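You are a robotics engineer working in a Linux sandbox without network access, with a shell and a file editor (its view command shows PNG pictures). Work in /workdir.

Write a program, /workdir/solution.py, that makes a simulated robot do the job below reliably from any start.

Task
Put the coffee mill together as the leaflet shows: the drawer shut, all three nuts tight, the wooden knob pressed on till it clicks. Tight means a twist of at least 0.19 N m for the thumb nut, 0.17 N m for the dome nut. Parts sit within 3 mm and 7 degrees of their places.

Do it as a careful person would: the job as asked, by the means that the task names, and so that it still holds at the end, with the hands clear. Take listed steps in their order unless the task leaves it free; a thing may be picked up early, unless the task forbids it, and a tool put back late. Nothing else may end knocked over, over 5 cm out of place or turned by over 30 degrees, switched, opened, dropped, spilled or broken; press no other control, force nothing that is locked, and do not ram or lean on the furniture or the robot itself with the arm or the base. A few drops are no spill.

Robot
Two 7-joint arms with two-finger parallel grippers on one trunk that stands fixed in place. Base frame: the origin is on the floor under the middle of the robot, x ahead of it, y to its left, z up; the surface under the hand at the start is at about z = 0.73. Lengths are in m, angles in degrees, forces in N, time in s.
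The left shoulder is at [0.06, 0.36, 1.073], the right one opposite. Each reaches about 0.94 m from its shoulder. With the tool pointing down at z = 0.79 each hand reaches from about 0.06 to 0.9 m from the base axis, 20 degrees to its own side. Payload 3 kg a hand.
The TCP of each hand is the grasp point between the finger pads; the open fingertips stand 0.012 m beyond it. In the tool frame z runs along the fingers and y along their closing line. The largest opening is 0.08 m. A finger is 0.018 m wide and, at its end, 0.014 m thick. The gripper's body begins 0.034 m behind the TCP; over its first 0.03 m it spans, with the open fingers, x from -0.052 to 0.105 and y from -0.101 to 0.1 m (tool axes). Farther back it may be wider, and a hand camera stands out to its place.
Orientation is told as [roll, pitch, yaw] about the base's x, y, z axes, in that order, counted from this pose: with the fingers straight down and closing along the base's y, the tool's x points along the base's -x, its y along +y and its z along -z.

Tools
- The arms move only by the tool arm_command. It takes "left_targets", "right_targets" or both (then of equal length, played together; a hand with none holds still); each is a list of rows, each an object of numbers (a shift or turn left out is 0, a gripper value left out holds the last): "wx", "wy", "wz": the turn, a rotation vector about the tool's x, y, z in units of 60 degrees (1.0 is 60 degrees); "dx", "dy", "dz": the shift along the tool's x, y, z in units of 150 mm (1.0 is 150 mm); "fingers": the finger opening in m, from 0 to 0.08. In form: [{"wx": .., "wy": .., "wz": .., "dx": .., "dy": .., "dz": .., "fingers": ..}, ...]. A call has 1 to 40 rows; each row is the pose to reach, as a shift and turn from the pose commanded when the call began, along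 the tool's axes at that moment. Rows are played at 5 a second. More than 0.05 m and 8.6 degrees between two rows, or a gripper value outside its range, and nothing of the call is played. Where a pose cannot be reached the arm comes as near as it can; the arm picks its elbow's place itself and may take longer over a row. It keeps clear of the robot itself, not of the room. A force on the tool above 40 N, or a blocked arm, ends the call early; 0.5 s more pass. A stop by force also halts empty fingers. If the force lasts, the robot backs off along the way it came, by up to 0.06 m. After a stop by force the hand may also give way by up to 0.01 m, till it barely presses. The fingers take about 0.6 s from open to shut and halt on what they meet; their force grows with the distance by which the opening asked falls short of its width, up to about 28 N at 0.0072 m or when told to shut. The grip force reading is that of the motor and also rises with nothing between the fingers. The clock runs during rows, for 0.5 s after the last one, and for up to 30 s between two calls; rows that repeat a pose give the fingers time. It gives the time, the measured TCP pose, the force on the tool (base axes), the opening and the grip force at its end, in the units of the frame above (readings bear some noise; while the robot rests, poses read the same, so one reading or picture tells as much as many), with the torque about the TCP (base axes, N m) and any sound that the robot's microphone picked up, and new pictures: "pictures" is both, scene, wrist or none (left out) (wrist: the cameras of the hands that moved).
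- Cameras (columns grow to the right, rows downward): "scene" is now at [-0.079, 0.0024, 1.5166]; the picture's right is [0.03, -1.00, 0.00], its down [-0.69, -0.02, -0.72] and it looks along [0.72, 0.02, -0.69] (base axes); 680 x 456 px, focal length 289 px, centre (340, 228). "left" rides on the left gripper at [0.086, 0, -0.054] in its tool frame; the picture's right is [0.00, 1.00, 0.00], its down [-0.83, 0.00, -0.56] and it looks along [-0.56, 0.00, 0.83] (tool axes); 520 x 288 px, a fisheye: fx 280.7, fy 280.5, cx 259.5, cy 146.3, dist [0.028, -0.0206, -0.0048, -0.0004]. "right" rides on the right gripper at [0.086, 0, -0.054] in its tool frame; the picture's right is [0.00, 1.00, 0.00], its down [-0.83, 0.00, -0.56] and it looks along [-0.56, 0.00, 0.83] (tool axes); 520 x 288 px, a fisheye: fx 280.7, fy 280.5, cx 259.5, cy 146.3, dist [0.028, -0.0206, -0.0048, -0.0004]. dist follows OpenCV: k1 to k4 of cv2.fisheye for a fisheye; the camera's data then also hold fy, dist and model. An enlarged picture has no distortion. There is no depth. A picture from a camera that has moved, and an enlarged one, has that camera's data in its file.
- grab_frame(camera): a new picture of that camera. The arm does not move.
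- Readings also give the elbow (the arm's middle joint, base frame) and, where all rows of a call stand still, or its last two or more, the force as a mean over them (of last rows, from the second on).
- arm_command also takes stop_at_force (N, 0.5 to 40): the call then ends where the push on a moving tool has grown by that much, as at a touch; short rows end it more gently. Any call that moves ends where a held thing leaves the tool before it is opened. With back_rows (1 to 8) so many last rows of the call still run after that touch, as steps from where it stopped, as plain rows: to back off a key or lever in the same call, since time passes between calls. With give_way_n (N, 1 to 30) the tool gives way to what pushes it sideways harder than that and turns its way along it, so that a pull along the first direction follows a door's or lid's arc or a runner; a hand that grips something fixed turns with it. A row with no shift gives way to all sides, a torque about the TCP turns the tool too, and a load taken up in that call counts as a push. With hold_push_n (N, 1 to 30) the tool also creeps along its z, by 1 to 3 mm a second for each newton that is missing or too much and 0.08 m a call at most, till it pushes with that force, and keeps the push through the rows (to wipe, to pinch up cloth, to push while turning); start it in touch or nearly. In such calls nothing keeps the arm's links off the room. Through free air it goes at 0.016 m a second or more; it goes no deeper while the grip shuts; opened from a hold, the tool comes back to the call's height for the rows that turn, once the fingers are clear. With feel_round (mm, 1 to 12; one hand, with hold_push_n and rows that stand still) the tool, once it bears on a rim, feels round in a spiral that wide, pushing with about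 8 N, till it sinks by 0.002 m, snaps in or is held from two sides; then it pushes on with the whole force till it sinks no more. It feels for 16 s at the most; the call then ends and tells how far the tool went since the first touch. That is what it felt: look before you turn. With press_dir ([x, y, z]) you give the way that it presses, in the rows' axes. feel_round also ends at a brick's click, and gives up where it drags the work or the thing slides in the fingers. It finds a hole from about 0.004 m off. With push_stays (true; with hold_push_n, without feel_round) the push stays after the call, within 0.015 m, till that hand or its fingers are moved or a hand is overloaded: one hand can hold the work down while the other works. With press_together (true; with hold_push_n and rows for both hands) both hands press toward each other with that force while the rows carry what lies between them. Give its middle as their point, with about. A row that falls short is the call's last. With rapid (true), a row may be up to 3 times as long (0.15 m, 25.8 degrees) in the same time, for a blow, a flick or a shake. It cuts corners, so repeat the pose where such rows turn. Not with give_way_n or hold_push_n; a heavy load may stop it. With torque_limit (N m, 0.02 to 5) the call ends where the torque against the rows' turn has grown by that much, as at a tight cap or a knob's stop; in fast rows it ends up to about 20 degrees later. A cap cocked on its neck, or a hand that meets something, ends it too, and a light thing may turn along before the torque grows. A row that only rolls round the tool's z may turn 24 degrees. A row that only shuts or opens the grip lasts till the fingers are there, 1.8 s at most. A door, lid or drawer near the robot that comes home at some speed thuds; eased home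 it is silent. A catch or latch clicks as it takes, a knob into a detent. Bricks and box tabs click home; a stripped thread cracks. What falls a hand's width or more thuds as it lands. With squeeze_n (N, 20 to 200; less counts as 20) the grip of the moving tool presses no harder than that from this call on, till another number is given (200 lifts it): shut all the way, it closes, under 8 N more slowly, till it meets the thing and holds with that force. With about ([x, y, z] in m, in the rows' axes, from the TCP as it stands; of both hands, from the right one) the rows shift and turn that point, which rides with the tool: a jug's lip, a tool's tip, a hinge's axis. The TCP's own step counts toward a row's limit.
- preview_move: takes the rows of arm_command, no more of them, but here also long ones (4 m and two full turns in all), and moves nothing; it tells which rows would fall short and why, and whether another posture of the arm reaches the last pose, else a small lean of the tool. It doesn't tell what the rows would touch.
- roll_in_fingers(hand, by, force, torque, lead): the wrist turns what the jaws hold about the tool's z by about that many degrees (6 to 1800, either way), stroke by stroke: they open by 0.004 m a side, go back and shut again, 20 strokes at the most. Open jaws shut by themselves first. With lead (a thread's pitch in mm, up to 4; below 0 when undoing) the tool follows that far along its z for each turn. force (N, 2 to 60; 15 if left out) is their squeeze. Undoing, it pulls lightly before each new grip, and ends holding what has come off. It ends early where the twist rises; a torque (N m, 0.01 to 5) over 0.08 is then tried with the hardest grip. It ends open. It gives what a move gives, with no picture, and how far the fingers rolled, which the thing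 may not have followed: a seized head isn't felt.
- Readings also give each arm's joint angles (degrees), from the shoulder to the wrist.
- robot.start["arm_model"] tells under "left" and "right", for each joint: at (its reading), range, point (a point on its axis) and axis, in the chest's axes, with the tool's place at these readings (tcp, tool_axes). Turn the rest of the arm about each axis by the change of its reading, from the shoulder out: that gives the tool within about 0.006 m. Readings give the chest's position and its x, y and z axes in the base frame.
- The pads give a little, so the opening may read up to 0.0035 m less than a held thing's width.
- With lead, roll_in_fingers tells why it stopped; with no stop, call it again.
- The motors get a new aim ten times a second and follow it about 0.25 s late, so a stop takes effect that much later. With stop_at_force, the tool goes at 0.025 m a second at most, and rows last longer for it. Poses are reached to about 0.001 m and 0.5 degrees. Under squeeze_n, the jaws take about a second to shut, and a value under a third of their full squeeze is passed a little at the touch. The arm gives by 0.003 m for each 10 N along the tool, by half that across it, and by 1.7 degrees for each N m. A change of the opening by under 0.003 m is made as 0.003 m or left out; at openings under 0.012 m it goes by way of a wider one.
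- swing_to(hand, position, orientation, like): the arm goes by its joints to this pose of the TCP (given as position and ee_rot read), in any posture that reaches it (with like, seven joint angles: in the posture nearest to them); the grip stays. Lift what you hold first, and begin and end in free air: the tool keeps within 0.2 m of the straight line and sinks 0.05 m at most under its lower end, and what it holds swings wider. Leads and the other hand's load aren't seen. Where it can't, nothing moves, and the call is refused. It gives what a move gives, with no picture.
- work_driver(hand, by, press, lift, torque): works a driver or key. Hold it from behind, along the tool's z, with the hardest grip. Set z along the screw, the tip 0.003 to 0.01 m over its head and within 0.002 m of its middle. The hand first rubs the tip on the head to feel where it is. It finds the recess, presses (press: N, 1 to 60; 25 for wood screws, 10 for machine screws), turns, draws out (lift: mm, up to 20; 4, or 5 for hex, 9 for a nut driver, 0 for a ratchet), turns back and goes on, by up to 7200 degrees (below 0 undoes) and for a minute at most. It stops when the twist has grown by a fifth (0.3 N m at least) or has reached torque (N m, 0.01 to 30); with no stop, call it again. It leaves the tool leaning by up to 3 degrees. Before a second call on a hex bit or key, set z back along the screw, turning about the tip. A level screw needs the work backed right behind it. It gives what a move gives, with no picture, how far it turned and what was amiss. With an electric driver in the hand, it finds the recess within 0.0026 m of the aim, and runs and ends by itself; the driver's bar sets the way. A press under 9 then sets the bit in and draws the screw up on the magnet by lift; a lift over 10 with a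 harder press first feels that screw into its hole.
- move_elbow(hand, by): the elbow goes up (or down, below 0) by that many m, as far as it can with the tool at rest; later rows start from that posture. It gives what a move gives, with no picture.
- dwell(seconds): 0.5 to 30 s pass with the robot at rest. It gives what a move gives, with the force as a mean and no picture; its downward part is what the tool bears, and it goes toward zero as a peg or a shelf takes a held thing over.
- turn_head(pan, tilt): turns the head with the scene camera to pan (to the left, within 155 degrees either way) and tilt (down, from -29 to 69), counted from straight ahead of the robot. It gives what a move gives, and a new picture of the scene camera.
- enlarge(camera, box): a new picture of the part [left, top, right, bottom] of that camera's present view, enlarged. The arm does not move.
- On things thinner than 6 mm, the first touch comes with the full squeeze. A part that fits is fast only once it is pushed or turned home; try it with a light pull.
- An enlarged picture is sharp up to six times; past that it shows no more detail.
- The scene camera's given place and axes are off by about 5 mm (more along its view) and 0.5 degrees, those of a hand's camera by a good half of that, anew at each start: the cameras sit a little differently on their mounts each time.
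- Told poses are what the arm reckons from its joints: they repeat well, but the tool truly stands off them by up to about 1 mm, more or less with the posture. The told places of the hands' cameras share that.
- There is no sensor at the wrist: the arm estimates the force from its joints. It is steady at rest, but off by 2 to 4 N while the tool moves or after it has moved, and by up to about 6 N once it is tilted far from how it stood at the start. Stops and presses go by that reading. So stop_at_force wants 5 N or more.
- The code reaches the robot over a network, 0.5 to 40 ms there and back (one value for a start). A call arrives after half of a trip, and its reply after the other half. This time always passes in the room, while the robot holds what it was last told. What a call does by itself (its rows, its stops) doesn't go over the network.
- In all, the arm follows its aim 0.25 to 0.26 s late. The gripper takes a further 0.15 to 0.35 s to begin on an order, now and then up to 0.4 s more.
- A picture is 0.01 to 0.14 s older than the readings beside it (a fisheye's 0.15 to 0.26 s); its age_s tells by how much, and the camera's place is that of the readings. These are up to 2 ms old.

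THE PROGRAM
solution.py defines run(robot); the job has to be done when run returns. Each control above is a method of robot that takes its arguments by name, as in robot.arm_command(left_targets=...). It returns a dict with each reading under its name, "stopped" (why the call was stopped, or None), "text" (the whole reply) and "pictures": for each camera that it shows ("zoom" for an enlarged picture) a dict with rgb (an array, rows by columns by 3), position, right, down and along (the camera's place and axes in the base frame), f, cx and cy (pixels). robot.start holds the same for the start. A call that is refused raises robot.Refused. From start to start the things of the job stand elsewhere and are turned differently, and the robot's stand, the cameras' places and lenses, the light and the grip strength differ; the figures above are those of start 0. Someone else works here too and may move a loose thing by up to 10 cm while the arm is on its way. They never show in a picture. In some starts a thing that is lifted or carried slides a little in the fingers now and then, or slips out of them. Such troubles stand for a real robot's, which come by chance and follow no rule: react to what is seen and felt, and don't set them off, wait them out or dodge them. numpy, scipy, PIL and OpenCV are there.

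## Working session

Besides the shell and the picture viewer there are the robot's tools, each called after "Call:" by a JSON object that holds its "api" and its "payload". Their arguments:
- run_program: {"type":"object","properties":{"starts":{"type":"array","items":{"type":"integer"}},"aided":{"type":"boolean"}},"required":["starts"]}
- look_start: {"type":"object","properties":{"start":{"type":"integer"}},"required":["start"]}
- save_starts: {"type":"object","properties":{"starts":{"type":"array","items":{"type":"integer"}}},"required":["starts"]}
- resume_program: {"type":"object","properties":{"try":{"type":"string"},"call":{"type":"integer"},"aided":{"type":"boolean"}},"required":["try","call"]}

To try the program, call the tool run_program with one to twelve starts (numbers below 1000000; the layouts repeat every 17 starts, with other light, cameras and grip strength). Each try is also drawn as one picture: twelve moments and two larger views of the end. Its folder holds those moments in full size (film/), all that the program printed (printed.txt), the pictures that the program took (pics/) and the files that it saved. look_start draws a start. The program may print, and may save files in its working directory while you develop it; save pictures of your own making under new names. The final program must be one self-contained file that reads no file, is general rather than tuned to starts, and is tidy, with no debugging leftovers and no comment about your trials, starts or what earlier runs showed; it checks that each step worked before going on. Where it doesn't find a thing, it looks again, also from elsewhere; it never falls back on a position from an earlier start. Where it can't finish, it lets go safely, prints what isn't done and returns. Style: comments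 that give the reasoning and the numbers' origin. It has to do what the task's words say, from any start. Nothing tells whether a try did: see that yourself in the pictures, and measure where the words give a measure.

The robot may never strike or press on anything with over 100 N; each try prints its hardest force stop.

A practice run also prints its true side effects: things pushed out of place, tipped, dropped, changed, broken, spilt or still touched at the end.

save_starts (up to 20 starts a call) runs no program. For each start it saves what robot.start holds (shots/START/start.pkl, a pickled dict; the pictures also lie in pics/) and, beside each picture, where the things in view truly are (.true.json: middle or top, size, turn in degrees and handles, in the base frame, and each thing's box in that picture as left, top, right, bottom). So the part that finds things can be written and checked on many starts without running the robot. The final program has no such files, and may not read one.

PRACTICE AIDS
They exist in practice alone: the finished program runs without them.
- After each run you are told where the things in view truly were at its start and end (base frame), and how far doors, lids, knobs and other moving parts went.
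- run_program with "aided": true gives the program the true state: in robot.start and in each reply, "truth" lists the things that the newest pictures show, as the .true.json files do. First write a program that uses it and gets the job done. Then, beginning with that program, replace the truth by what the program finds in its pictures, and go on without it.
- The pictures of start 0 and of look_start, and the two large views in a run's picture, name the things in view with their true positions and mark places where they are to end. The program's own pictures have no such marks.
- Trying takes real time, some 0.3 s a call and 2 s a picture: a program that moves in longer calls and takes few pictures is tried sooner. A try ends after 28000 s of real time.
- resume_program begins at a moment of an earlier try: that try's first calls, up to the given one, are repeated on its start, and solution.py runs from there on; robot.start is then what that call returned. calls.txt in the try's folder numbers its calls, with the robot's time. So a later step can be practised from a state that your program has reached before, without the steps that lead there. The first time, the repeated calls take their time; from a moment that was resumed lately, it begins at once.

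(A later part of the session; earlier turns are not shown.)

```bash
cd /workdir; cat src/85_steps.py src/90_run.py
```

```text
# --------------------------------------------------------- the leaflet's steps

ARM_TOP, PIN_TOP = 8.3, 26.3  # mm over the crank's underside


class Job(Fitter):
    def get_ready(self):
        """Finds the parts, and how the two cameras sit on the hands."""
        bench = self.bench
        plans = self.survey()
        for hand, part in (self.left, bench.drawer), (self.right, bench.ring_burr):
            if part.lost:
                raise Astray(part)
            if hand.eye is hand.told_eye:
                self.use(hand)
                mount = self.calibrate(hand, part)
                for plan in plans[hand]:
                    plan.remount(mount)
        bench.confirm(sum(plans.values(), []), 6)
        if any(part.lost for part in bench.parts):
            self.survey()

    def place_case(self):
        bench, case, drawer = self.bench, self.bench.case, self.bench.drawer
        if not drawer.held:
            for part in case, drawer:
                if part.lost:
                    raise Astray(part)
            bench.site = bench.site or bench.choose_site(self.hands)
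            for part in bench.standing(case, drawer):
                if bench.in_the_way(part, bench.site, self.hands):
                    self.relay(part, self.hands)
            # There is seldom room to put the drawer aside, so the left hand keeps it meanwhile.
            self.take(drawer, self.grip_for(drawer, self.left))
        self.carry_case()

    def carry_case(self):
        bench, case = self.bench, self.bench.case
        if case.lost:
            raise Astray(case)
        if flat(case.pose.p - bench.site.p) > 12 * MM or abs(case.pose.yaw) > 5:
            grips = find_grips(self.right, case, case.pose, bench.things(case), fitting=False)
            if not grips:
                raise Trouble("the case is out of reach")
            self.take(case, grips[0])
            self.set_down(self.right, bench.site)

    def insert_drawer(self):
        """The drawer has 0.6 mm of play a side, so it goes in with its left corner first."""
        case, drawer, hand = self.bench.case, self.bench.drawer, self.left

        def corner(x, y, yaw=0, z=12.5):  # the hand's pose that puts that corner here, 2.5 mm off the floor
            return hand.bearing(self.seat(x, y, z, yaw) @ Pose([-114.1 * MM, -54.35 * MM, 0]))

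        def check_grip():  # the pads cover 12 mm of its wall, and it is to go out over the table's edge
            hand.go(rest=LOOK_REST)
            firm = self.check_load(hand) and hand.held.at(hand.grip.hold.point)[2] > -5 * MM
            if not firm and self.spot_for(hand):
                self.put_back(hand)
                raise Trouble("the drawer has slid in the fingers")

        if not drawer.held:
            self.take(drawer, self.grip_for(drawer, hand))
        drawer.goal = Pose(np.array(DRAWER_SEAT) * MM)
        self.carry_case()  # it may have been moved since
        self.use(hand)
        check_grip()
        self.measure(hand, case, [corner(54, 54, z=142), corner(4, 54, z=122)])
        self.bench.travel(hand, corner(-90, 52, -4))
        check_grip()
        hand.go(corner(-69, 52, -4), stride=8 * MM, rest=1)
        for way in (-60.8, 52, -4), (-60.3, 56.2, -4), (-58, 56, -0.5), (-40, 54.35):
            hand.go(corner(*way), stride=3 * MM, stop_at_force=8)
        # The case slides at 3 N, less than the arm can feel, so the camera tells whether the drawer caught.
        hand.go(rest=LOOK_REST)
        view, spread = hand.look(self.seat(-65, 0, 50).p, 0.09), (2, 2, 0.5, 0, 0, 2)
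        stayed = fit_shape([view], CASE, case.pose, spread, 3)
        pushed = best_fit([view], CASE, [self.seat(0, 0, 0, yaw) for yaw in range(-10, 11, 2)],
                          grid(np.arange(13, 28), np.arange(-4, 5), [0]) * MM @ case.pose.R.T, spread)
        caught = pushed.support[0] > stayed.support[0] + 0.2 and flat(pushed.pose.p - case.pose.p) > 10 * MM
        if caught or stayed.support[0] < 0.3:
            hand.go(corner(-90, 54.35), stride=8 * MM)
            raise Astray(case)
        hand.go(corner(4, 54.35), stride=5 * MM, stop_at_force=8)
        hand.go(corner(4, 54.35, z=10))
        drawer.rest_on(case, hand.unload().pose)
        hand.set_fingers(hand.grip.hold.opening, 4)
        hand.go(hand.aim @ Pose(40 * MM * UP))

    def shut_drawer(self):
        """Pushes the drawer home by its knob, which stands 24.5 mm before its origin."""
        case, drawer, hand = self.bench.case, self.bench.drawer, self.left
        if not drawer.base:
            self.insert_drawer()
        self.use(hand)
        for _ in range(3):
            pose = self.find_in_mill(hand, drawer, 60)
            if not pose:
                raise Astray(drawer)
            drawer.pose = pose
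            x = drawer.place.p[0] / MM
            if x > DRAWER_SEAT[0] - 1.5:
                return
            self.bench.travel(hand, self.before_drawer(x - 50, 78), fingers=0.0)
            hand.go(self.before_drawer(x - 50, 38), rest=2)
            hand.go(self.before_drawer(-102, 38), stride=5 * MM, stop_at_force=8)
            hand.go(self.before_drawer(-130, 38), self.before_drawer(-130, 130), fingers=WIDE)
            drawer.place = drawer.goal
        raise Trouble("the drawer does not shut")

    def sharpen_eyes(self):
        """The case is larger and plainer than the parts that the cameras were first set by."""
        for hand in self.hands:
            self.use(hand)
            self.calibrate(hand, self.bench.case)

    def fit_burr(self, part, *heights):
        hand = self.right
        self.install(hand, part, self.find_case, lambda: self.facing(hand, 30, *(self.seat(0, 0, z).p for z in heights)))
        self.inspect(hand, part)

    def fit_hopper(self):
        hand, hopper = self.left, self.bench.hopper

        def locate(hand):
            over = self.seat(0, 0, HOPPER_SEAT + 160, 45) @ stance([0, 0, 0], 0, hopper.leans[0])
            self.measure(hand, self.bench.case, self.abreast(hand, over, 70 * MM))

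        def way():  # the ears fit either way round
            yaw = min((45, 225), key=lambda yaw: abs(wrap(hand.bearing(self.seat(0, 0, 0, yaw)).yaw)))
            # It ends at the left of its play on the studs, as the crank's weight will tip the spindle to the right.
            return [self.seat(0, y, z, yaw) for y, z in ((0, SPINDLE_TIP), (0, STUD_TIP), (0.6, HOPPER_SEAT))]

        self.install(hand, hopper, locate, way)
        hand.go(hand.aim.raised(30 * MM), rest=LOOK_REST)
        self.inspect(hand, hopper)

    def fit_thumb_nut(self, nut, stud, turner):
        """The nuts stand on the left, so the left hand sets both on; only the right one can turn the far one."""
        case = self.bench.case
        # The strokes swing the hand 45 degrees either way from facing the spindle, clear of the hopper.
        yaw = case.pose.yaw + heading(-np.array(stud)) + 45

        def locate(hand):
            tip = self.seat(*stud, STUD_TIP).p
            self.measure(hand, case, self.both_sides(hand, tip, TABLE + 0.15, yaw), reach=3, focus=(tip, 0.04))

        def way():  # it drops 5 mm over the stud, and the thread takes it the last 6
            return self.facing(self.left, yaw, *(self.seat(*stud, z).p for z in (STUD_TIP, NUT_SEAT + 6)))

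        def gauge():  # at 0.35 N m the whole mill follows the nut; the camera tells its turn to 0.5 degrees
            guesses = [case.pose.swung(-angle * UP, self.seat(*stud, 0).p) for angle in range(0, 81, 2)]
            steps = np.arange(-3, 3.1, 1.5) * MM
            fit = best_fit([self.sight(turner, case)], CASE, guesses, grid(steps, steps, [0]), (1, 1, 0, 0, 0, 2), tries=2)
            if not fit.sure:
                return np.nan
            case.pose = fit.pose
            return -case.pose.yaw / 1.5

        if not nut.base:
            self.install(self.left, nut, locate, way)
        self.use(turner)
        locate(turner)
        self.screw_down(turner, nut, self.seat(*stud, 0).p, NUT_SEAT, yaw, gauge)
        self.inspect(turner, nut)

    def fit_on_spindle(self, part, z):
        hand, hopper = self.right, self.bench.hopper

        def way():
            points = [self.on_spindle(height) for height in (SPINDLE_TIP, SHOULDER, z)]
            if z < BRIDGE_TOP:  # the bush draws the spindle along into the hopper's bore
                points[2:] = [hopper.pose.at(UP * (height - HOPPER_SEAT) * MM) for height in (BRIDGE_TOP, z)]
            return self.facing(hand, 30, *points)

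        self.install(hand, part, self.find_spindle, way)
        self.inspect(hand, part)

    def on_pin(self, z):
        """A point of the crank's pin, z mm over the crank's underside."""
        return self.bench.crank.pose.at(np.array([0, -CRANK_THROW, z]) * MM)

    def find_crank(self, hand):
        """Measures the crank, and its pin from close by."""
        crank, pin = self.bench.crank, self.on_pin(ARM_TOP)
        level = self.hover(hand, pin, self.seat(0, 0, CRANK_SEAT + PIN_TOP + 30).p[2])
        stations = [stance([*pin[:2], level], crank.pose.yaw + yaw) for yaw in (150, 30)]
        wide, close = self.sights_in_mill(hand, crank, stations, (pin, 28 * MM))
        fit = best_fit(wide, CRANK, hanging(self.seat(0, 0, CRANK_SEAT)), grid([-2, 0, 2], [-2, 0, 2], [0]) * MM, (2,) * 6)
        fit = fit_shape(wide + close, CRANK, fit.pose, (2,) * 6, 2)
        if not fit.sure or np.linalg.norm(fit.pose.p - self.seat(0, 0, CRANK_SEAT + 1).p) > 4 * MM:
            raise Astray(crank)
        crank.pose = fit.pose

    def fit_crank(self):
        """The crank goes on whichever way the spindle's square happens to face, and is then turned to the right."""
        case, cone, crank, hand = self.bench.case, self.bench.cone_burr, self.bench.crank, self.right

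        def locate(hand):
            views, spread = self.find_spindle(hand, case.pose.yaw + 90), (0.3, 0.3, 0.5, 0, 0, 20)
            fits = [fit_shape(views, SQUARE, upright(cone.pose.p, yaw), spread, 0.8) for yaw in range(0, 90, 10)]
            cone.pose = fit_shape(views, SQUARE, max(fits, key=lambda fit: sum(fit.support)).pose, spread, 0.8).pose

        def way():
            yaw = case.pose.yaw + wrap(cone.pose.yaw - case.pose.yaw, 90)
            return [upright(self.on_spindle(z), yaw) for z in (SPINDLE_TIP, SQUARE_TOP, CRANK_SEAT)]

        if not crank.base:
            self.put(hand, crank, locate, way)
            home = self.seat(0, 0, CRANK_SEAT)
            hand.go(*[hand.aim.swung(UP * angle, home.p) for angle in np.linspace(0, wrap(home.yaw - hand.load.yaw), 16)])
            self.let_go(hand)
            crank.rest_on(case, crank.pose)
        self.use(hand)
        self.find_crank(hand)

    def fit_dome_nut(self):
        """The spindle turns freely, so the right hand stops the crank while the left one turns the nut.

        It does not grip it: held a degree askew, the crank would stall the nut short of its seat.
        """
        bench, nut, crank, left, right = self.bench, self.bench.dome_nut, self.bench.crank, self.left, self.right

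        def gauge():  # the twist reaches the resting right hand as a push across the crank
            push = -np.dot(right.read("mean force"), crank.pose.R[:, 0])
            return push * CRANK_THROW * MM / PROOF if left.gap < NUT_OPENING - 3 * MM else 0.0

        def astride(yaw, x):  # leaning far out leaves the left hand room; the pads span the crank's droop
            return self.seat(0, 0, CRANK_SEAT, yaw) @ stance(np.array([x, 4 - CRANK_THROW, -2]) * MM, 90, 60)

        if not nut.base:  # it drops over the spindle's tip, and the thread takes it the last 5 mm
            self.install(right, nut, self.find_spindle,
                         lambda: self.facing(right, 30, self.on_spindle(SPINDLE_TIP), self.on_spindle(DOME_SEAT + 5)))
        self.use(right)
        self.find_crank(right)
        bench.travel(right, astride(crank.place.yaw, 0) @ Pose(40 * MM * UP), fingers=30 * MM)
        try:
            if not right.go(astride(crank.place.yaw, 0), stride=5 * MM, stop_at_force=10):
                raise Trouble("the right hand did not get astride the crank")
            right.go(*[astride(yaw, 9) for yaw in np.linspace(crank.place.yaw, 0, 10)], rest=2)
            crank.pose = self.seat(0, 0, CRANK_SEAT)
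            yaw = crank.pose.yaw - 45
            self.measure(left, nut, [stance(nut.pose.p + 0.05 * UP, yaw - back) for back in (90, 0)], WIDE, reach=3, rise=3)
            self.screw_down(left, nut, nut.pose.p, DOME_SEAT, yaw, gauge)
        finally:
            right.go(right.aim @ Pose([0, 4 * MM, 0]), right.aim @ Pose([0, 4 * MM, 50 * MM]), stride=10 * MM)
        bench.travel(left, stance(nut.pose.p + [-0.03, 0.2, 0.09], -90))
        self.use(right)
        self.find_crank(right)
        if crank.pose.tilt > 4:
            raise Trouble("the dome nut does not hold the crank level")
        nut.pose = upright(crank.pose.at(ARM_TOP * MM * UP))
        self.inspect(right, nut)

    def fit_knob(self):
        bench, knob, hand = self.bench, self.bench.knob, self.right
        yaw = bench.crank.pose.yaw + 90
        if not knob.base:  # it slides on freely till close over the crank's arm
            self.link.sounds = ""
            self.put(hand, knob, self.find_crank, lambda: self.facing(hand, yaw, self.on_pin(PIN_TOP), self.on_pin(ARM_TOP + 4)))
            knob.rest_on(bench.case, hand.load)
        elif "snap" not in self.link.sounds:
            knob.pose = upright(knob.pose.p, yaw)
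            self.take(knob, Grip(hand, knob.holds[0], Pose(knob.holds[0].point)), lift=0)
        if hand.part:
            self.press_knob()
        self.use(hand)
        self.inspect(hand, knob)

    def press_knob(self):
        case, crank, knob, left, right = self.bench.case, self.bench.crank, self.bench.knob, self.left, self.right
        # The pin stands 19 mm out over the case's foot, so the left hand keeps the mill from tipping.
        rest = self.seat(0, 58, CASE_TOP + 15) @ stance([0, 0, 0], -90, 35)
        start = right.aim
        try:
            self.bench.travel(left, rest.raised(15 * MM), fingers=0.0)
            left.go(rest.raised(-2 * MM), stride=3 * MM, stop_at_force=8)
            for force in range(6, 31, 4):  # a push fit takes 5 to 25 N
                if "snap" not in self.link.sounds:
                    right.go(rest=8, hold_push_n=force)
            # The crank turns under the push, so it is set to the case's right once more.
            back = -wrap(heading(case.pose.local(self.on_pin(0))) + 90) * UP
            right.go(start.raised(right.aim.p[2] - start.p[2]).swung(back, crank.pose.p), stride=2 * MM, rest=2)
            crank.pose = crank.pose.swung(back, crank.pose.p)
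        finally:
            if right.part:
                self.let_go(right)
            left.go(left.aim.raised(45 * MM), stride=10 * MM)
        knob.pose = upright(self.on_pin(ARM_TOP))
        knob.goal = knob.place
        if "snap" not in self.link.sounds:
            raise Trouble("the knob did not click")

    def steps(self):
        """(what it does, the part that it finishes, how, with what)"""
        bench, (near, far) = self.bench, self.bench.thumb_nuts
        return [("finding the parts", None, self.get_ready),
                ("setting up the case", bench.case, self.place_case),
                ("shutting the drawer in the case", bench.drawer, self.shut_drawer),
                ("checking the cameras", None, self.sharpen_eyes),
                ("fitting the ring burr", bench.ring_burr, self.fit_burr, bench.ring_burr, CASE_TOP + 1, RING_SEAT),
                ("fitting the cone burr", bench.cone_burr, self.fit_burr, bench.cone_burr, RING_TOP + 1, RING_SEAT + 2, CONE_SEAT),
                ("fitting the hopper", bench.hopper, self.fit_hopper),
                ("tightening the near thumb nut", near, self.fit_thumb_nut, near, STUDS["near"], self.left),
                ("tightening the far thumb nut", far, self.fit_thumb_nut, far, STUDS["far"], self.right),
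                ("fitting the brass bush", bench.bush, self.fit_on_spindle, bench.bush, BUSH_SEAT),
                ("fitting the setting ring", bench.setting_ring, self.fit_on_spindle, bench.setting_ring, SETTING_SEAT),
                ("fitting the steel collar", bench.collar, self.fit_on_spindle, bench.collar, COLLAR_SEAT),
                ("fitting the crank", bench.crank, self.fit_crank),
                ("tightening the dome nut", bench.dome_nut, self.fit_dome_nut),
                ("pressing the knob on", bench.knob, self.fit_knob),
                ("checking that the drawer is still shut", None, self.shut_drawer)]

    def lift_hands(self):
        for hand in self.hands:
            if not hand.part:
                hand.set_fingers(max(hand.gap, NUT_OPENING), 3)
            hand.go(hand.aim.raised(30 * MM), stride=10 * MM)
            if not hand.reaches(hand.pose, FULL_STRETCH):  # a straight arm follows no rows but those that bend it
                hand.go(hand.pose.shifted(40 * MM * unit(hand.shoulder - hand.wrist(hand.pose))))

    def recover(self, trouble):
        """Sets down what the hands hold, except the drawer, and looks for a part that has gone astray."""
        self.lift_hands()
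        for hand in self.hands:
            if hand.part not in (None, self.bench.drawer):
                self.put_back(hand)
        if isinstance(trouble, Astray):
            self.search(trouble.part)

    def attempt(self, step, *arguments):
        """Does a step, up to eight times over."""
        trouble = None
        for _ in range(8):
            try:
                if trouble:
                    print(f"Trying again: {trouble}.")
                    self.recover(trouble)
                return step(*arguments)
            except Trouble as error:
                trouble = error
        raise trouble

    def withdraw(self):
        """Sets down what the hands still hold, and takes them clear of the work."""
        for hand in self.hands:
            if hand.part:
                self.put_back(hand)
        for hand in self.hands:
            self.bench.park(hand)


def run(robot):
    job = Job(robot)
    steps = job.steps()
    try:
        while steps:
            _, part, *step = steps[0]
            job.attempt(*step)
            steps.pop(0)
            if part:
                part.done = True
        print("The coffee mill is put together.")
    except Trouble as trouble:
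        print(f"Giving up: {trouble}. Not done: {'; '.join(step[0] for step in steps)}.")
    try:
        job.attempt(job.withdraw)
    except Trouble as trouble:
        print(f"The hands are not clear: {trouble}.")
```

```bash
cd /workdir; cat dev/off.py; ls runs | tail -40; python3 dev/off.py 2>&1 | tail -50
```

```text
# offline: the modules and helpers with a fake robot
import sys,glob,pickle,types
exec(''.join(open(f).read() for f in sorted(glob.glob('/workdir/src/[0-9]*.py')))+open('/workdir/dev/dbg.py').read())
import json
def fake(start):
    r=types.SimpleNamespace(); r.start=pickle.load(open(f'/workdir/shots/{start}/start.pkl','rb'))
    T={}
    for f in glob.glob(f'/workdir/shots/{start}/pics/*.true.json')+glob.glob(f'/workdir/shots/{start}/*.true.json'):
        d=json.load(open(f)); d=d if isinstance(d,list) else d.get('things',d)
        for t in d: T[(t['name'],tuple(t['centre']))]=t
    r.start['truth']=list(T.values()); return r
def state(run,k):
    st=pickle.load(open(f'/workdir/runs/{run}/state_{k}.pkl','rb')); B=Bench()
    for i,(p,(a,b,c,d)) in enumerate(zip(B.parts,st['parts'])):
        p.place,p.held,p.base,p.done=upk(a),b,B.case if c else None,d; p.lost=a is None
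        if 'more' in st: p.lost,p.goal=st['more'][i][0],upk(st['more'][i][1])
    return st,B
def pic(run,n,st,side=1,screens=()):
    f=f'/workdir/runs/{run}/pics/{n:03d}_zoom.json'; j=json.load(open(f)); j['rgb']=cv2.imread(f[:-4]+'png')[...,::-1].copy()
    return View(j,told_camera(j)@upk(st['hands'][side][5]).inverse()@upk(st['hands'][side][0]),screens)
def show(rows,name='sheet',cols=4,size=400):
    ims=[]
    for v,items,tag in rows:
        im=(255*(v.rgb/255.)**0.7).astype(np.uint8).copy()
        for sh,po in items:
            _,px,n=v.outline(sh,po)
            for p in px: cv2.circle(im,tuple(np.round(p*16).astype(int)),12,(0,255,255),-1,cv2.LINE_AA,4)
        im=cv2.resize(im[::-1,::-1,::-1].copy(),(size,size),interpolation=cv2.INTER_AREA); cv2.putText(im,tag,(4,14),0,0.45,(0,255,255),1); ims.append(im)
    while len(ims)%cols: ims.append(0*ims[0])
    cv2.imwrite(f'/workdir/pics/{name}.png',np.vstack([np.hstack(ims[i:i+cols]) for i in range(0,len(ims),cols)]))
BYNAME={v:[sh for sh in SHAPES.values() if NAMES[id(sh)]==v][0] for v in set(NAMES.values())}
def rec(run,n):
    png,cam,f,c,scr,gap,hp=pickle.load(open(f'/workdir/runs/{run}/r{n:04d}.pkl','rb'))
    v=View({'rgb':cv2.imdecode(png,1),'f':f,'cx':c[0],'cy':c[1]},upk(cam),[(BYNAME[a],upk(b)) for a,b in scr if a]+[(gripper_shape(gap),upk(hp))]); v.hand=upk(hp); v.n=n
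    return v
def recs(run): return sorted(int(os.path.basename(f)[1:5]) for f in glob.glob(f'/workdir/runs/{run}/r[0-9]*.pkl'))
045_start10
045_start11
045_start13
045_start15
045_start5
045_start6
045_start8
046_start0
046_start10
046_start11
046_start13
046_start15
046_start5
046_start6
046_start8
047_start17
047_start18
047_start22
047_start23
047_start27
047_start31
047_start33
047_start8
048_start19
048_start20
048_start21
048_start24
048_start26
048_start28
048_start29
048_start30
049_start103
049_start107
049_start108
049_start110
049_start112
049_start116
049_start117
049_start118
050_start103
```

```bash
cd /workdir; cat src/70_handling.py src/80_mill.py
```

```text
# ------------------------------------------------------- measuring and taking

LOOK_REST = 4  # rows at rest before a picture: the arm lags by 0.26 s, and so does the camera
SEATED = 2.5 * MM  # under the 3 mm that the task allows, and half the height of the lowest rim that a part can catch on
BAND = 0.2  # y of the middle of the left half of the work
# Stations (x, y, z, yaw, lean) from which a hand's camera sees a band of the table, y counted from its
# middle: from the front and from outside; then from inside and from behind, which shows what the mill hides.
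SURVEY = (((0.65, 0, 1.05, 0, -10), (0.72, 0.06, 1.03, -70, -14)),
          ((0.72, -0.06, 1.05, 60, -14), (0.82, -0.02, 1.04, -170, -20)))


class Handler:
    def __init__(self, robot):
        self.link = Link(robot)
        self.hands = self.left, self.right = Hand(self.link, "left"), Hand(self.link, "right")
        self.bench = Bench()

    def use(self, hand):
        """Gets the other hand out of this one's way."""
        self.bench.park(self.left if hand is self.right else self.right)

    def empty_hands(self):
        return [hand for hand in (self.right, self.left) if not hand.part]

    def scan(self, hand, band, stations):
        """Plans of a band of the table, from those of the stations that the hand reaches; all as for the left hand."""
        plans, side = [], hand.outward
        middle, half = np.array([TABLE_FRONT + 0.22, band * side]), np.array([0.22, 0.23])
        for x, y, z, yaw, lean in stations:
            station = stance([x, (band + y) * side, z], yaw * side, lean)
            if hand.reaches(station, FULL_STRETCH):
                self.bench.travel(hand, station, rest=LOOK_REST, fingers=WIDE)
                tiles = [hand.look(spot, 0.145) for spot in grid([0.63, 0.85], (band + np.array([-0.1, 0.12])) * side, [TABLE])]
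                plans.append(Plan(tiles, middle - half, middle + half))
        return plans

    def survey(self, near=None):
        """Looks over the table with the empty hands, from more sides while a part is missing. Gives the plans.

        near: where a lost part was last; the first looks are centred on that.
        """
        bench, plans = self.bench, {hand: [] for hand in self.empty_hands()}
        for stations, spot in [(stations, near) for stations in SURVEY] + [(SURVEY[0], None)] * (near is not None):
            untouched = not any(part.pose for part in bench.parts)
            for hand in plans:
                band = BAND if spot is None else spot[1] * hand.outward
                if band > -0.12:
                    if not untouched:
                        self.use(hand)
                    plans[hand] += self.scan(hand, np.clip(band, 0, 0.32), stations)
            every = sum(plans.values(), [])
            bench.confirm(every, 3)
            bench.identify(every, not untouched)
            if not any(part.lost for part in bench.parts):
                break
        return plans

    def sight(self, hand, part, margin=6 * MM, focus=None):
        """A view of a part, or of the ball (middle, radius) of it that matters."""
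        middle, radius = focus or (part.middle, part.shape.radius)
        return hand.look(middle, radius + margin, self.bench.things(part))

    def sights(self, hand, part, stations, fingers=None, focus=None):
        views = []
        for station in stations:
            self.bench.travel(hand, station, rest=LOOK_REST, fingers=fingers)
            views.append(self.sight(hand, part, focus=focus))
        return views

    def hover(self, hand, point, least):
        """The lowest level, from `least` up, at which the hand can turn right round over a point."""
        for level in least + np.arange(0, 0.2, 0.005):
            poses = [stance([*point[:2], level], yaw) for yaw in range(0, 360, 20)]
            if self.bench.free_round(hand, poses, hand.gap) > 16 * MM:
                break
        return level

    def both_sides(self, hand, point, least, yaw):
        """Two stations over a point, the second at this yaw. From two sides, height and distance come apart."""
        level, yaw = self.hover(hand, point, least), hand.unwound(yaw)
        other = yaw - 140 * np.sign(yaw + 30 * hand.outward + 0.1)
        other = np.clip(other * -hand.outward, -70, 200) * -hand.outward
        return [stance([*point[:2], level], angle) for angle in (other, yaw)]

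    def abreast(self, hand, station, aside):
        """A station, after those so far to its left and right that the hand can get to."""
        sides = [station @ Pose([0, shift, 0]) for shift in (aside, -aside)]
        return [side for side in sides if hand.reaches(side, FULL_STRETCH)
                and self.bench.free_round(hand, [side], WIDE) > 10 * MM] + [station]

    def calibrate(self, hand, part):
        """Finds how the camera sits on its mount, from views of one part from all round, near and far."""
        views = []
        level = self.hover(hand, part.middle, part.top + 25 * MM)
        for yaw, back, aside, up in ((-65, 0, 0, 0), (15, 25, 30, 0), (95, 0, 0, 0), (175, 25, -30, 0), (70, 30, 0, 80)):
            turned = stance([*part.middle[:2], level + up * MM], -yaw * hand.outward)
            self.bench.travel(hand, turned @ Pose([back * MM, aside * MM, 0]), rest=LOOK_REST)
            views.append(self.sight(hand, part, 12 * MM))
        fit = fit_mount(views, part.shape, part.pose)
        if not fit.sure:
            raise Astray(part)
        part.pose, hand.eye = upright(fit.pose.p, fit.pose.yaw), hand.eye @ fit.mount
        return fit.mount

    def refit(self, part, views, reach=4, rise=0.5):
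        """Fits a part to the views; it may be off by reach (mm and degrees), and by rise in height."""
        spread = (reach, reach, rise, 0, 0, reach)
        start = views[0].settle(part.shape, part.pose, 2 * reach)
        fits = [fit_shape(views, part.shape, pose, spread, within) for pose, within in ((start, 2), (part.pose, reach))]
        fit = best_of(fits, views, part.shape)
        if not fit.sure:
            raise Astray(part)
        part.pose, part.lost = fit.pose, False

    def review(self, part, views):
        """Fits a part in each way that it can rest on the table: from afar, a nut on its head passes for one on its foot."""
        shape, steps, fits = part.shape, np.arange(-6, 7, 1.5) * MM, []
        for rest in part.rests:
            lying, rest = rest.tilt % 180 > 1, rest.shifted(-rest.at(shape.middle) * [1, 1, 0])
            yaws = part.pose.yaw - rest.yaw + np.arange(0, 360, 5 if lying else 360)
            guesses = [upright([*part.middle[:2], TABLE], yaw) @ rest for yaw in yaws]
            spread = (2, 2, 0.5, 2, 2, 3) if lying else (2, 2, 0, 0, 0, 0)
            fits.append(best_fit(views, shape, guesses, grid(steps, steps, [0]), spread, tries=2))
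        fit, axis = max(fits, key=lambda fit: sum(fit.support)), part.pose.R[:, 2]
        if not fit.sure:
            raise Astray(part)
        part.pose = fit.pose
        if fit.pose.R[:, 2] @ axis < 0.97:
            raise Trouble(f"the {part.name} does not rest as it seemed to")

    def measure(self, hand, part, stations, fingers=None, focus=None, **limits):
        self.refit(part, self.sights(hand, part, stations, fingers, focus), **limits)

    def unmoved(self, hand, part):
        """Whether one look from where the hand is shows a part within 2 mm of where it was."""
        view = self.sight(hand, part)
        fit = fit_shape([view], part.shape, part.pose, (2, 2, 1, 0, 0, 1), 2)
        return fit.sure and view.across(part.shape, fit.pose, part.pose) < 2 * MM

    def check_load(self, hand):
        """Looks whether the held part has slid in the fingers, and notes how it sits. Tells whether it was made out."""
        shape, held = hand.part.shape, hand.held
        view = hand.look(hand.load.at(shape.middle), shape.radius + 8 * MM, self.bench.things())
        view.camera, view.screens = hand.eye, [(other, hand.pose.inverse() @ pose) for other, pose in view.screens]
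        spread = (1, 1, 1, 1, 2, 2)
        # Between flat pads a part can slide in x and z, and swing about the closing line.
        swung = [held.swung([0, pitch, 0], np.zeros(3)) for pitch in np.arange(-27, 28, 3 if shape.radius < 30 * MM else 1.5)]
        stayed = fit_shape([view], shape, held, spread, 1.5)
        slid = best_fit([view], shape, swung, grid(np.arange(-13, 14), [0], np.arange(-16, 9)) * MM, spread, 1.5, 6)
        fit = slid if slid.support[0] > stayed.support[0] + 0.05 else stayed
        # The picture and the grip agree to 1 mm, and to a degree more for a long part.
        if fit.sure and view.across(shape, fit.pose, held) > 1 * MM + 0.015 * shape.radius:
            hand.held = fit.pose
        return fit.sure

    def take(self, part, grip, lift=15 * MM):
        """Measures a part, grips it and lifts it."""
        hand, hold = grip.hand, grip.hold
        self.use(hand)
        goal = part.pose @ grip.pose
        if goal.tilt < 1 and part.shape.round:
            stations = self.both_sides(hand, part.middle, part.top + 30 * MM, goal.yaw)
        else:
            stations = self.abreast(hand, goal.raised(part.top + 70 * MM - goal.p[2]), 60 * MM)
        (self.review if part.doubtful else self.refit)(part, self.sights(hand, part, stations, hold.opening))
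        found = part.pose @ grip.pose
        goal = off_the_table(Pose(found.p, yawed(found.yaw - goal.yaw) @ goal.R))  # the lean stays as planned
        # A last look from just above, in case someone has moved it meanwhile.
        self.bench.travel(hand, goal.raised(part.top + 20 * MM - goal.p[2]), rest=LOOK_REST)
        if not self.unmoved(hand, part):
            raise Astray(part)
        if hand.go(goal, stride=5 * MM, stop_at_force=8) or hand.miss(goal)[0] < 2 * MM:
            hand.trim(goal)
            hand.set_fingers(0.0, 6)
        if abs(hand.gap - hold.width) > 4 * MM:
            hand.set_fingers(hold.opening, 4)
            raise Astray(part)
        held = hand.pose.inverse() @ part.pose
        part.held, part.doubtful, hand.part, hand.grip = True, part.fallen, part, grip
        hand.held = held.shifted([0, -held.at(hold.point)[1], 0])  # the jaws draw it to their middle
        hand.go(goal.raised(lift), stride=8 * MM)

    def moves(self, part, takers, shun=()):
        """The ways to bring a part on toward where one of the takers can take it to fit it, as (grip, pose)."""
        bench, things = self.bench, self.bench.things(part)
        hands = sorted(self.empty_hands(), key=lambda hand: flat(part.middle - hand.shoulder))

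        def handy(pose, things):
            if part.fallen:
                return any(any(ways_up(hand, part, pose, things)) for hand in hands)
            return any(len(find_grips(hand, part, pose, things)) > 3 * part.shape.round for hand in takers)

        for hand in hands if part.fallen else ():
            for grip, pose in ways_up(hand, part, part.pose, things):
                yield grip, bench.free_spot(part, grip, pose=pose)
        for hand in hands:
            grips = (list(fallen_grips(hand, part, part.pose, things, FAR_LEANS)) if part.fallen
                     else find_grips(hand, part, part.pose, things, fitting=False))
            for grip in grips[:4]:
                yield grip, bench.free_spot(part, grip, handy, shun=shun)

    def relay(self, part, takers):
        """Moves a part to a handier place, or raises it if it has fallen. If it is hemmed in, moves a neighbour away."""
        bench = self.bench
        near = sorted((other for other in bench.standing(part, bench.case) if not other.base),
                      key=lambda other: apart(part.shape, part.pose, [(other.shape, other.pose)]))
        for moved in [part] + [other for other in near[:3] if flat(other.middle - part.middle) < 0.14]:
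            # The case's outline serves to keep a palm's width free round the part.
            ways = self.moves(part, takers) if moved is part else self.moves(moved, self.hands, [(CASE, upright(part.middle))])
            for grip, pose in ways:
                if pose:
                    self.take(moved, grip)
                    return self.set_down(grip.hand, pose)
        raise Trouble(f"no hand can get at the {part.name}")

    def grip_for(self, part, hand):
        """The grip with which a hand is to fit a part, which is first brought within its reach."""
        for _ in range(8):
            if part.lost:
                raise Astray(part)
            for grip in find_grips(hand, part, part.pose, self.bench.things(part)):
                return grip
            self.relay(part, [hand])
        raise Trouble(f"the {part.name} cannot be brought within reach")

    def let_go(self, hand):
        hand.unload()
        hand.set_fingers(hand.grip.hold.opening, 4)
        hand.go(hand.aim.raised(40 * MM), stride=15 * MM, rest=LOOK_REST)

    def lower(self, hand, *way):
        """Sinks the held part along its way: the poses at which it enters something, and last its seat.

        Tells whether it got there.
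        """
        *entries, seat = way
        for entry in entries:
            if not hand.go(hand.bearing(entry, 2), stride=5 * MM, stop_at_force=8):
                break
            hand.trim(hand.bearing(entry, 2), hand.held.p)

        def short():
            return hand.load.p[2] - seat.p[2]

        # The force reads up to 4 N off once the arm moves, so a first stop may be a false one.
        for force in 6, 9:
            if short() > 1.5 * MM:
                hand.go(hand.bearing(seat, -1.5), stride=3 * MM, stop_at_force=force)
        # A bush that has entered its bore may bind there; a push fit takes up to 25 N.
        for force in (13, 19, 25) if hand.part is self.bench.bush else ():
            if 1.5 * MM < short() < 4 * MM:
                hand.go(rest=8, hold_push_n=force)
        return short() < SEATED

    def peck(self, hand, seat):
        """Tries a part that has caught on a rim a little to each side, lifted each time so that it drags nothing."""
        for aside, angle in grid([0.9, 1.8], np.arange(0, 360, 60)):
            tried = seat.shifted(yawed(angle + 30 * aside) @ [aside * MM, 0, 0])
            rim = tried.raised(hand.load.p[2] - seat.p[2] + 1 * MM)
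            hand.go(hand.aim.raised(3 * MM))
            if self.lower(hand, rim, tried):
                return True
        return False

    def set_down(self, hand, pose):
        part = hand.part
        self.bench.travel(hand, hand.bearing(pose, 20), rest=LOOK_REST)
        self.check_load(hand)
        self.lower(hand, pose)
        self.let_go(hand)
        rest = min(part.rests, key=lambda rest: abs(rest.tilt - pose.tilt))
        yaw = heading(part.pose.R[:, 2]) if 0 < rest.tilt < 179 else part.pose.yaw
        part.pose = upright([*part.pose.p[:2], TABLE], yaw) @ rest

    def spot_for(self, hand):
        """A pose on the table for the held part: where it was taken if there is still room. None if there is none."""
        part, bench = hand.part, self.bench
        pose = part.pose if part.fallen else upright([*part.pose.p[:2], TABLE], part.pose.yaw)
        if apart(part.shape, pose, bench.things()) > 10 * MM:
            return pose
        return bench.free_spot(part, hand.grip, pose=pose) or bench.free_spot(part, hand.grip, pose=pose, margin=8 * MM)

    def put_back(self, hand):
        spot = self.spot_for(hand)
        if not spot:
            raise Trouble(f"there is no room to set the {hand.part.name} down")
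        self.use(hand)
        self.set_down(hand, spot)


# ------------------------------------------------------------ work on the mill
# Heights are in mm over the case's foot, as measured on the parts and on the finished mill.

CASE_TOP, RING_SEAT, RING_TOP, CONE_SEAT, HOPPER_SEAT, NUT_SEAT, STUD_TIP = 85, 69, 93, 63, 85, 90, 101
BRIDGE_TOP, BUSH_SEAT, SETTING_SEAT, COLLAR_SEAT, CRANK_SEAT, DOME_SEAT = 132, 127, 140, 148, 158.5, 166
SHOULDER, SQUARE_TOP, SPINDLE_TIP = 159, 166.3, 177  # of the spindle
DRAWER_SEAT = (-65, 0, 10)
NUT_OPENING = 31 * MM  # the nuts are 24 mm across
PITCH = 1 * MM
TIGHT = 0.23  # N m: a fifth more than the task asks
PROOF = 0.3  # N m on the crank, whose reading scatters by 0.05


def hanging(home):
    """The crank's poses on the spindle. Till the dome nut is tight, it droops over the collar's edge by 11 degrees."""
    return [home @ upright([0, 0, 0], yaw) @ Pose().swung([droop, 0, 0], np.array([0, -9 * MM, 0]))
            for yaw, droop in grid(np.arange(-50, 51, 2.5), [0, 4, 8, 11.5])]


class Fitter(Handler):
    def seat(self, x, y, z, yaw=0):
        return self.bench.case.pose @ upright(np.array([x, y, z]) * MM, yaw)

    def on_spindle(self, z):
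        return self.bench.cone_burr.pose.at(UP * (z - CONE_SEAT) * MM)

    def before_drawer(self, x, z):
        """A hand's pose in front of the case, leaning so that only the fingertips come near it."""
        return self.seat(x, 0, z) @ stance([0, 0, 0], 0, 25)

    def find_case(self, hand):
        case = self.bench.case
        self.measure(hand, case, self.both_sides(hand, case.pose.p, TABLE + 0.15, -30 * hand.outward))

    def sights_in_mill(self, hand, part, stations, focus):
        """Measures the case from these stations. Gives the views of it, and close ones of a part in it."""
        wide, close = [], []
        for station in stations:
            wide += self.sights(hand, self.bench.case, [station], WIDE)
            close.append(self.sight(hand, part, focus=focus))
        self.refit(self.bench.case, wide)
        return wide, close

    def find_spindle(self, hand, yaw=30):
        """Measures the case, the hopper and the spindle's upper end, which all have play. Gives the close views."""
        cone, tip = self.bench.cone_burr, self.on_spindle(SPINDLE_TIP)
        stations = self.both_sides(hand, tip, tip[2] + 30 * MM, yaw)
        wide, close = self.sights_in_mill(hand, cone, stations, (tip - 15 * MM * UP, 25 * MM))
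        if not self.bench.bush.base:
            self.refit(self.bench.hopper, wide, reach=1)
        # The crank's weight tips it up to 3 mm to the right, which is more than half its width.
        guesses = [upright(self.seat(x, y, CONE_SEAT).p, cone.pose.yaw) for x, y in grid([-3, -1, 1, 3], [-4, -2, 0, 2])]
        steps = np.arange(-1, 1.1, 0.5) * MM
        fit = best_fit(close, CONE_BURR, guesses, grid(steps, steps, steps), (2, 2, 0.5, 0, 0, 0), 2, tries=6)
        if not fit.sure:
            raise Astray(cone)
        cone.pose = fit.pose
        return close

    def find_in_mill(self, hand, part, reach=6):
        """Where a part is that may have stopped up to `reach` mm short of its goal; None if it is not there."""
        bench, shape = self.bench, part.shape
        out = -bench.case.pose.R[:, 0] if part is bench.drawer else UP
        middle = (bench.case.pose @ part.goal).at(shape.middle) + out * reach / 2 * MM
        if part is bench.drawer:
            stations = self.abreast(hand, self.before_drawer(-150, 130), 60 * MM)
        else:
            least = middle[2] + shape.high[2] - shape.middle[2] + (30 + reach / 2) * MM
            stations = self.both_sides(hand, middle, least, -30 * hand.outward)
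        _, views = self.sights_in_mill(hand, part, stations, (middle, shape.radius + reach / 2 * MM))
        guesses, tilt = (hanging(self.seat(0, 0, CRANK_SEAT)), 2) if part is bench.crank else ([bench.case.pose @ part.goal], 0)
        fit = best_fit(views, shape, guesses, np.outer(np.arange(-7, reach + 1) * MM, out), (2, 2, 2, tilt, tilt, 2))
        return fit.pose if fit.sure else None

    def inspect(self, hand, part):
        """Looks whether a part in the mill sits where it was put; if in doubt, from two more sides."""
        fit = fit_shape([self.sight(hand, part)], part.shape, part.pose, (1, 1, 3, 0, 0, 1), 2.5)
        if not fit.sure or np.linalg.norm(fit.pose.p - part.pose.p) > SEATED:
            pose = self.find_in_mill(hand, part)
            if not pose or np.linalg.norm(pose.p - part.pose.p) > SEATED:
                raise Astray(part)

    def facing(self, hand, yaw, *points):
        """The poses of the held round part at these points, with the hand at this yaw."""
        return [upright(point, yaw + hand.held.yaw) for point in points]

    def put(self, hand, part, locate, way):
        """Fetches a part and lowers it along `way()`, which rests on what `locate(hand)` measures.

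        The mill is measured while the hand is still empty and sees more of it.
        """
        case, grip = self.bench.case, self.grip_for(part, hand)
        self.use(hand)
        locate(hand)
        self.take(part, grip)
        part.goal = case.pose.inverse() @ way()[-1]
        self.bench.travel(hand, hand.bearing(way()[0], 17), rest=LOOK_REST)
        if not self.unmoved(hand, case):
            self.find_case(hand)
            self.bench.travel(hand, hand.bearing(way()[0], 17), rest=LOOK_REST)
        if not (self.check_load(hand) and (self.lower(hand, *way()) or self.peck(hand, way()[-1]))):
            raise Trouble(f"the {part.name} did not go in as it was held")

    def install(self, hand, part, locate, way):
        """Puts a part on and lets it go; if it is on already, only measures the mill anew."""
        if part.base:
            self.use(hand)
            locate(hand)
        else:
            self.put(hand, part, locate, way)
            self.let_go(hand)
            part.base, part.place = self.bench.case, part.goal

    def strokes(self, hand, count):
        """Shuts, turns a quarter clockwise, opens and turns back, so many times: thrice as fast as the arm's own roll."""
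        poses = [hand.aim @ upright([0, 0, 0], -angle) for angle in np.linspace(0, 90, 5)]
        rows = hand.rows(poses[:1], 0.0) + hand.rows(poses[1:]) + hand.rows(poses[-1:], NUT_OPENING) + hand.rows(poses[-2::-1])
        if self.link.call("arm_command", **{hand.side + "_targets": rows * count})["stopped"]:
            hand.aim = hand.pose
            raise Trouble("the hand was stopped while it turned a nut")

    def run_down(self, hand, nut, seat):
        """Runs a nut down its thread till it is close over its seat. Gives the height that is left.

        seat: the hand's pose on the seated nut, at the yaw at which strokes begin.
        """
        hold = nut.holds[0]
        foot = upright(seat.p - hold.point)
        height = nut.pose.p[2] - foot.p[2]
        self.bench.travel(hand, seat.raised(height + 20 * MM), fingers=NUT_OPENING)
        for _ in range(14):
            hand.go(seat.raised(height), stride=5 * MM, rest=LOOK_REST, fingers=NUT_OPENING)
            fit = best_fit([self.sight(hand, nut)], nut.shape, [foot], np.outer(np.arange(-1, 10, 0.5) * MM, UP),
                           (0.2, 0.2, 2, 0, 0, 0), 1)
            if fit.sure:  # it lies 5 mm high till its thread takes; after that the strokes tell the most
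                seen = max(0, fit.pose.p[2] - foot.p[2])
                height = min(seen, height) if max(seen, height) < 3.5 * MM else seen
            nut.pose = foot.raised(height)
            hand.set_fingers(0.0, 1)
            if abs(hand.gap - hold.width) > 4 * MM:
                raise Astray(nut)
            # The camera tells the nut's height to 1 mm. Plain strokes on a seated nut would turn the whole mill.
            count = min(4, int(4 * (height - 1.7 * MM) / PITCH))
            if count < 1:
                return height
            hand.go(hand.aim.raised(-1 * MM))  # a push of 3 N makes the thread take
            self.strokes(hand, count)
            height -= count * PITCH / 4
        raise Trouble(f"the {nut.name} does not take its thread")

    def wrench(self, hand, gauge):
        """Turns a nut on with the hardest grip till the gauge has risen by 1. Tells whether it did.

        Past its seat a nut takes 0.02 N m a degree, so the steps begin small. They grow, as slick pads creep in slow ones.
        """
        hand.set_fingers(0.0, 6)
        start, zero = hand.aim, gauge()
        for angle in np.cumsum([4, 6, 9, 13, 18]):
            hand.go(start @ upright([0, 0, 0], -angle), rest=LOOK_REST)
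            risen = gauge() - zero
            if not risen <= 1:
                break
        return risen > 1

    def screw_down(self, hand, nut, axis, z, yaw, gauge):
        """Screws a nut down round the point `axis` to z mm and tightens it, with strokes that begin at this yaw.

        The arm's own roll feels the seat, but its reading drifts by 0.15 N m and slick pads slip unfelt. So the twist
        is proved on the work, by `gauge()`: a reading that rises by 1 under a twist that is surely enough.
        """
        foot = np.array([*axis[:2], TABLE + z * MM])  # the table's height is known better than the camera sees the case's
        seat = stance(foot + nut.holds[0].point, yaw)
        height, felt, proved = self.run_down(hand, nut, seat), 0, False

        def turn_back():
            point = seat.p + max(0, height) * UP
            hand.go(stance(point, hand.aim.yaw), fingers=NUT_OPENING, rest=3)
            hand.go(stance(point, yaw), rest=LOOK_REST)
            reading = gauge()
            if np.isnan(reading):
                raise Astray(self.bench.case)
            return reading

        zero = turn_back()
        while not proved and felt < 3 and height > -3 * MM:
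            reply = self.link.call("roll_in_fingers", hand=hand.side, by=80, force=15, torque=TIGHT)
            felt = felt + 1 if "torque asked for" in (reply["stopped"] or "") else 0
            hand.aim, height = hand.pose, height - PITCH * 80 / 360
            reading = turn_back()
            if reading - zero <= 1 and (felt or height < -1 * MM):
                proved = self.wrench(hand, gauge)
                reading = turn_back()
            proved, zero = proved or reading - zero > 1, reading
        nut.pose = upright([*nut.pose.p[:2], foot[2]])
        hand.go(hand.aim.raised(30 * MM), stride=10 * MM, rest=LOOK_REST)
        if not proved and felt < 3:
            print(f"The {nut.name} was turned till the fingers slipped, but its twist could not be measured.")

    def search(self, part):
        """Looks for a part: in the mill if it was lost there, else on the table."""
        case, hand = self.bench.case, self.empty_hands()[0]
        if part.done and part.base:  # what has been fitted goes where the case goes
            part = case
        if part.goal and flat(part.pose.p - (case.pose @ part.goal).p) < 60 * MM:
            self.use(hand)
            pose = self.find_in_mill(hand, part, 60)
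            if pose:  # one that has stuck higher up is taken again from there
                part.rest_on(case if (pose.p - (case.pose @ part.goal).p)[2] < 3 * MM else None, pose)
                part.lost = part.doubtful = False
                return
        part.lost, part.doubtful = True, False
        if part.pose:
            part.rest_on(None, upright([*part.pose.p[:2], TABLE], part.pose.yaw))
        self.survey(part.pose and part.pose.p)
```

```bash
cd /workdir; ls runs/049_start103 | head -20; ls runs/048_start19 | grep -v '^r0' | head -40; tail -20 runs/048_start19/printed.txt | cut -c1-260; cat dev/s13.py | head -40
```

```text
calls.txt
film
film.png
pics
printed.txt
solution.py
calls.txt
film
film.png
pics
printed.txt
solution.py
state_0.pkl
state_1.pkl
state_10.pkl
state_11.pkl
state_12.pkl
state_13.pkl
state_14.pkl
state_15.pkl
state_2.pkl
state_3.pkl
state_4.pkl
state_5.pkl
state_6.pkl
state_7.pkl
state_8.pkl
state_9.pkl
v001_plan.jpg
v002_plan.jpg
v003_plan.jpg
v004_plan.jpg
v005_drawer.jpg
v006_drawer.jpg
v007_drawer.jpg
v008_drawer.jpg
v009_drawer.jpg
v010_drawer.jpg
v011_ring.jpg
v012_ring.jpg
v013_ring.jpg
v014_ring.jpg
v015_ring.jpg
v016_ring.jpg
v017_drawer.jpg
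v018_drawer.jpg
  elbow left [0.23, 0.33, 1.35] -> [0.2, 0.28, 1.36] 1.6s
  fit[188] case (649.39,95.38,729.84 r[0.0, 0.0, -11.49]) d[-1.35, -0.03, 0.34] sup[0.72, 0.83, 0.77]
  fit[189] case (649.38,95.38,729.84 r[0.0, 0.0, -11.49]) d[0.63, -0.03, 0.35] sup[0.72, 0.83, 0.77]
  fit[190] drawer (586.67,107.74,740.59 r[0.0, 0.0, -11.42]) d[-0.98, -0.18, 0.75] sup[0.74, 0.85, 0.85]
== state 15 call 950 t 1775.6 cpu 148
   T brass bush [0.649, 0.095, 0.864] yaw 17.0 tilt 0 [0.857, 0.87]
   T mill case [0.649, 0.094, 0.78] yaw -12.0 tilt 0 [0.73, 0.831]
   T copper hopper [0.649, 0.095, 0.838] yaw 213.0 tilt 0 [0.815, 0.862]
   T dome nut [0.649, 0.094, 0.908] yaw 265.0 tilt 0 [0.896, 0.92]
   T setting ring [0.649, 0.094, 0.874] yaw 23.0 tilt 0 [0.87, 0.878]
   T crank [0.64, 0.05, 0.901] yaw -12.0 tilt 0 [0.888, 0.915]
   T steel collar [0.649, 0.094, 0.883] yaw 40.0 tilt 0 [0.878, 0.888]
   T thumb nut [0.687, 0.035, 0.831] yaw 158.0 tilt 0 [0.82, 0.842]
   T thumb nut [0.61, 0.154, 0.831] yaw 32.0 tilt 0 [0.82, 0.842]
   T wooden knob [0.631, 0.004, 0.916] yaw 69.0 tilt 0 [0.896, 0.936]
   T ring burr [0.649, 0.095, 0.811] yaw -13.0 tilt 0 [0.799, 0.823]
   T mill drawer [0.628, 0.098, 0.763] yaw -12.0 tilt 0 [0.74, 0.786]
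   T cone burr [0.649, 0.094, 0.85] yaw -18.0 tilt 0 [0.793, 0.907]
                                                                                                                                                                                                                                                                    
SUMMARY True #0:0 #1:110 #2:185 #3:241 #4:295 #5:345 #6:393 #7:466 #8:876 #9:1140 #10:1211 #11:1267 #12:1324 #13:1374 #14:1695 #15:1761
exec(open('/workdir/dev/s9.py').read().split("if __name__")[0])
import re
H=Handler.__new__(Handler)
BOTH=Shape(0.35, slab(3.1, 96, 102.8), Round([(102.8, 2.5), (113, 2.5), (114, 1.5)], rims=[2]))
for run in sys.argv[1:]:
    Z=zooms(run)
    try: st,B=state(run,11)
    except FileNotFoundError: continue
    txt=open(f'/workdir/runs/{run}/printed.txt').read(); seg=txt[txt.find('#12 '):txt.find('#13 ')]
    ns=[n for c,n in Z if c>st['calls']]
    H.bench=B; cone=B.cone_burr
    for off in range(0,9):
        n4=ns[off:off+4]
        wide=[pic(run,n,st,1,B.things(B.case)) for n in n4[::2]]; close=[pic(run,n,st,1,B.things(cone)) for n in n4[1::2]]
        try: H.refit(B.case,wide); break
        except Astray: pass
    else: print(run,'skip'); continue
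    seat=lambda x,y,z: B.case.pose.at(np.array([x,y,z])*MM)
    G=[upright(seat(x,y,CONE_SEAT),cone.pose.yaw) for x,y in grid([-3,-1,1,3],[-4,-2,0,2])]; steps=np.arange(-1,1.1,0.5)*MM
    b=best_fit(close,CONE_BURR,G,grid(steps,steps,steps),(2,2,0.5,0,0,0),2,6).pose
    sp=(0.3,0.3,0.5,0,0,20)
    def now(p):
        fits=[fit_shape(close,SQUARE,upright(p,y),sp,0.8) for y in range(0,90,10)]
        return fit_shape(close,SQUARE,max(fits,key=lambda f:sum(f.support)).pose,sp,0.8)
    def wider(p,shape):
        s=np.arange(-1.5,1.6,0.3)*MM
        f=best_fit(close,shape,[upright(p,y) for y in range(0,90,5)],grid(s,s,s[1::2]),(0.5,0.5,0.5,0,0,20),0.8,9)
        return f
    t=time.process_time(); c=wider(b.p,BOTH); t=time.process_time()-t
    d=lambda f:f"({(f.pose.p-c.pose.p)[0]*1000:.1f},{(f.pose.p-c.pose.p)[1]*1000:.1f},{(f.pose.p-c.pose.p)[2]*1000:.1f}) y{wrap(f.pose.yaw-c.pose.yaw,90):.0f} {min(f.support):.2f}/{max(f.support):.2f}"
    L=re.findall(r'fit\[\d+\] \? \(([-\d.]+),([-\d.]+),([-\d.]+) r\[[-\d.]+, [-\d.]+, ([-\d.]+)\]',seg)
    x,y,z,yaw=map(float,L[-1]); logged=Fit(upright([x*MM,y*MM,z*MM],yaw),[0],None)
    print(run[4:],'both',f'{min(c.support):.2f}/{max(c.support):.2f}','| logged',d(logged)[:-10],'| now',d(now(b.p)),'| sq',d(wider(b.p,SQUARE)),'| both+1mm',d(wider(b.p+[0.7*MM,-0.7*MM,0],BOTH)),f'{t:.1f}s',flush=True)
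```

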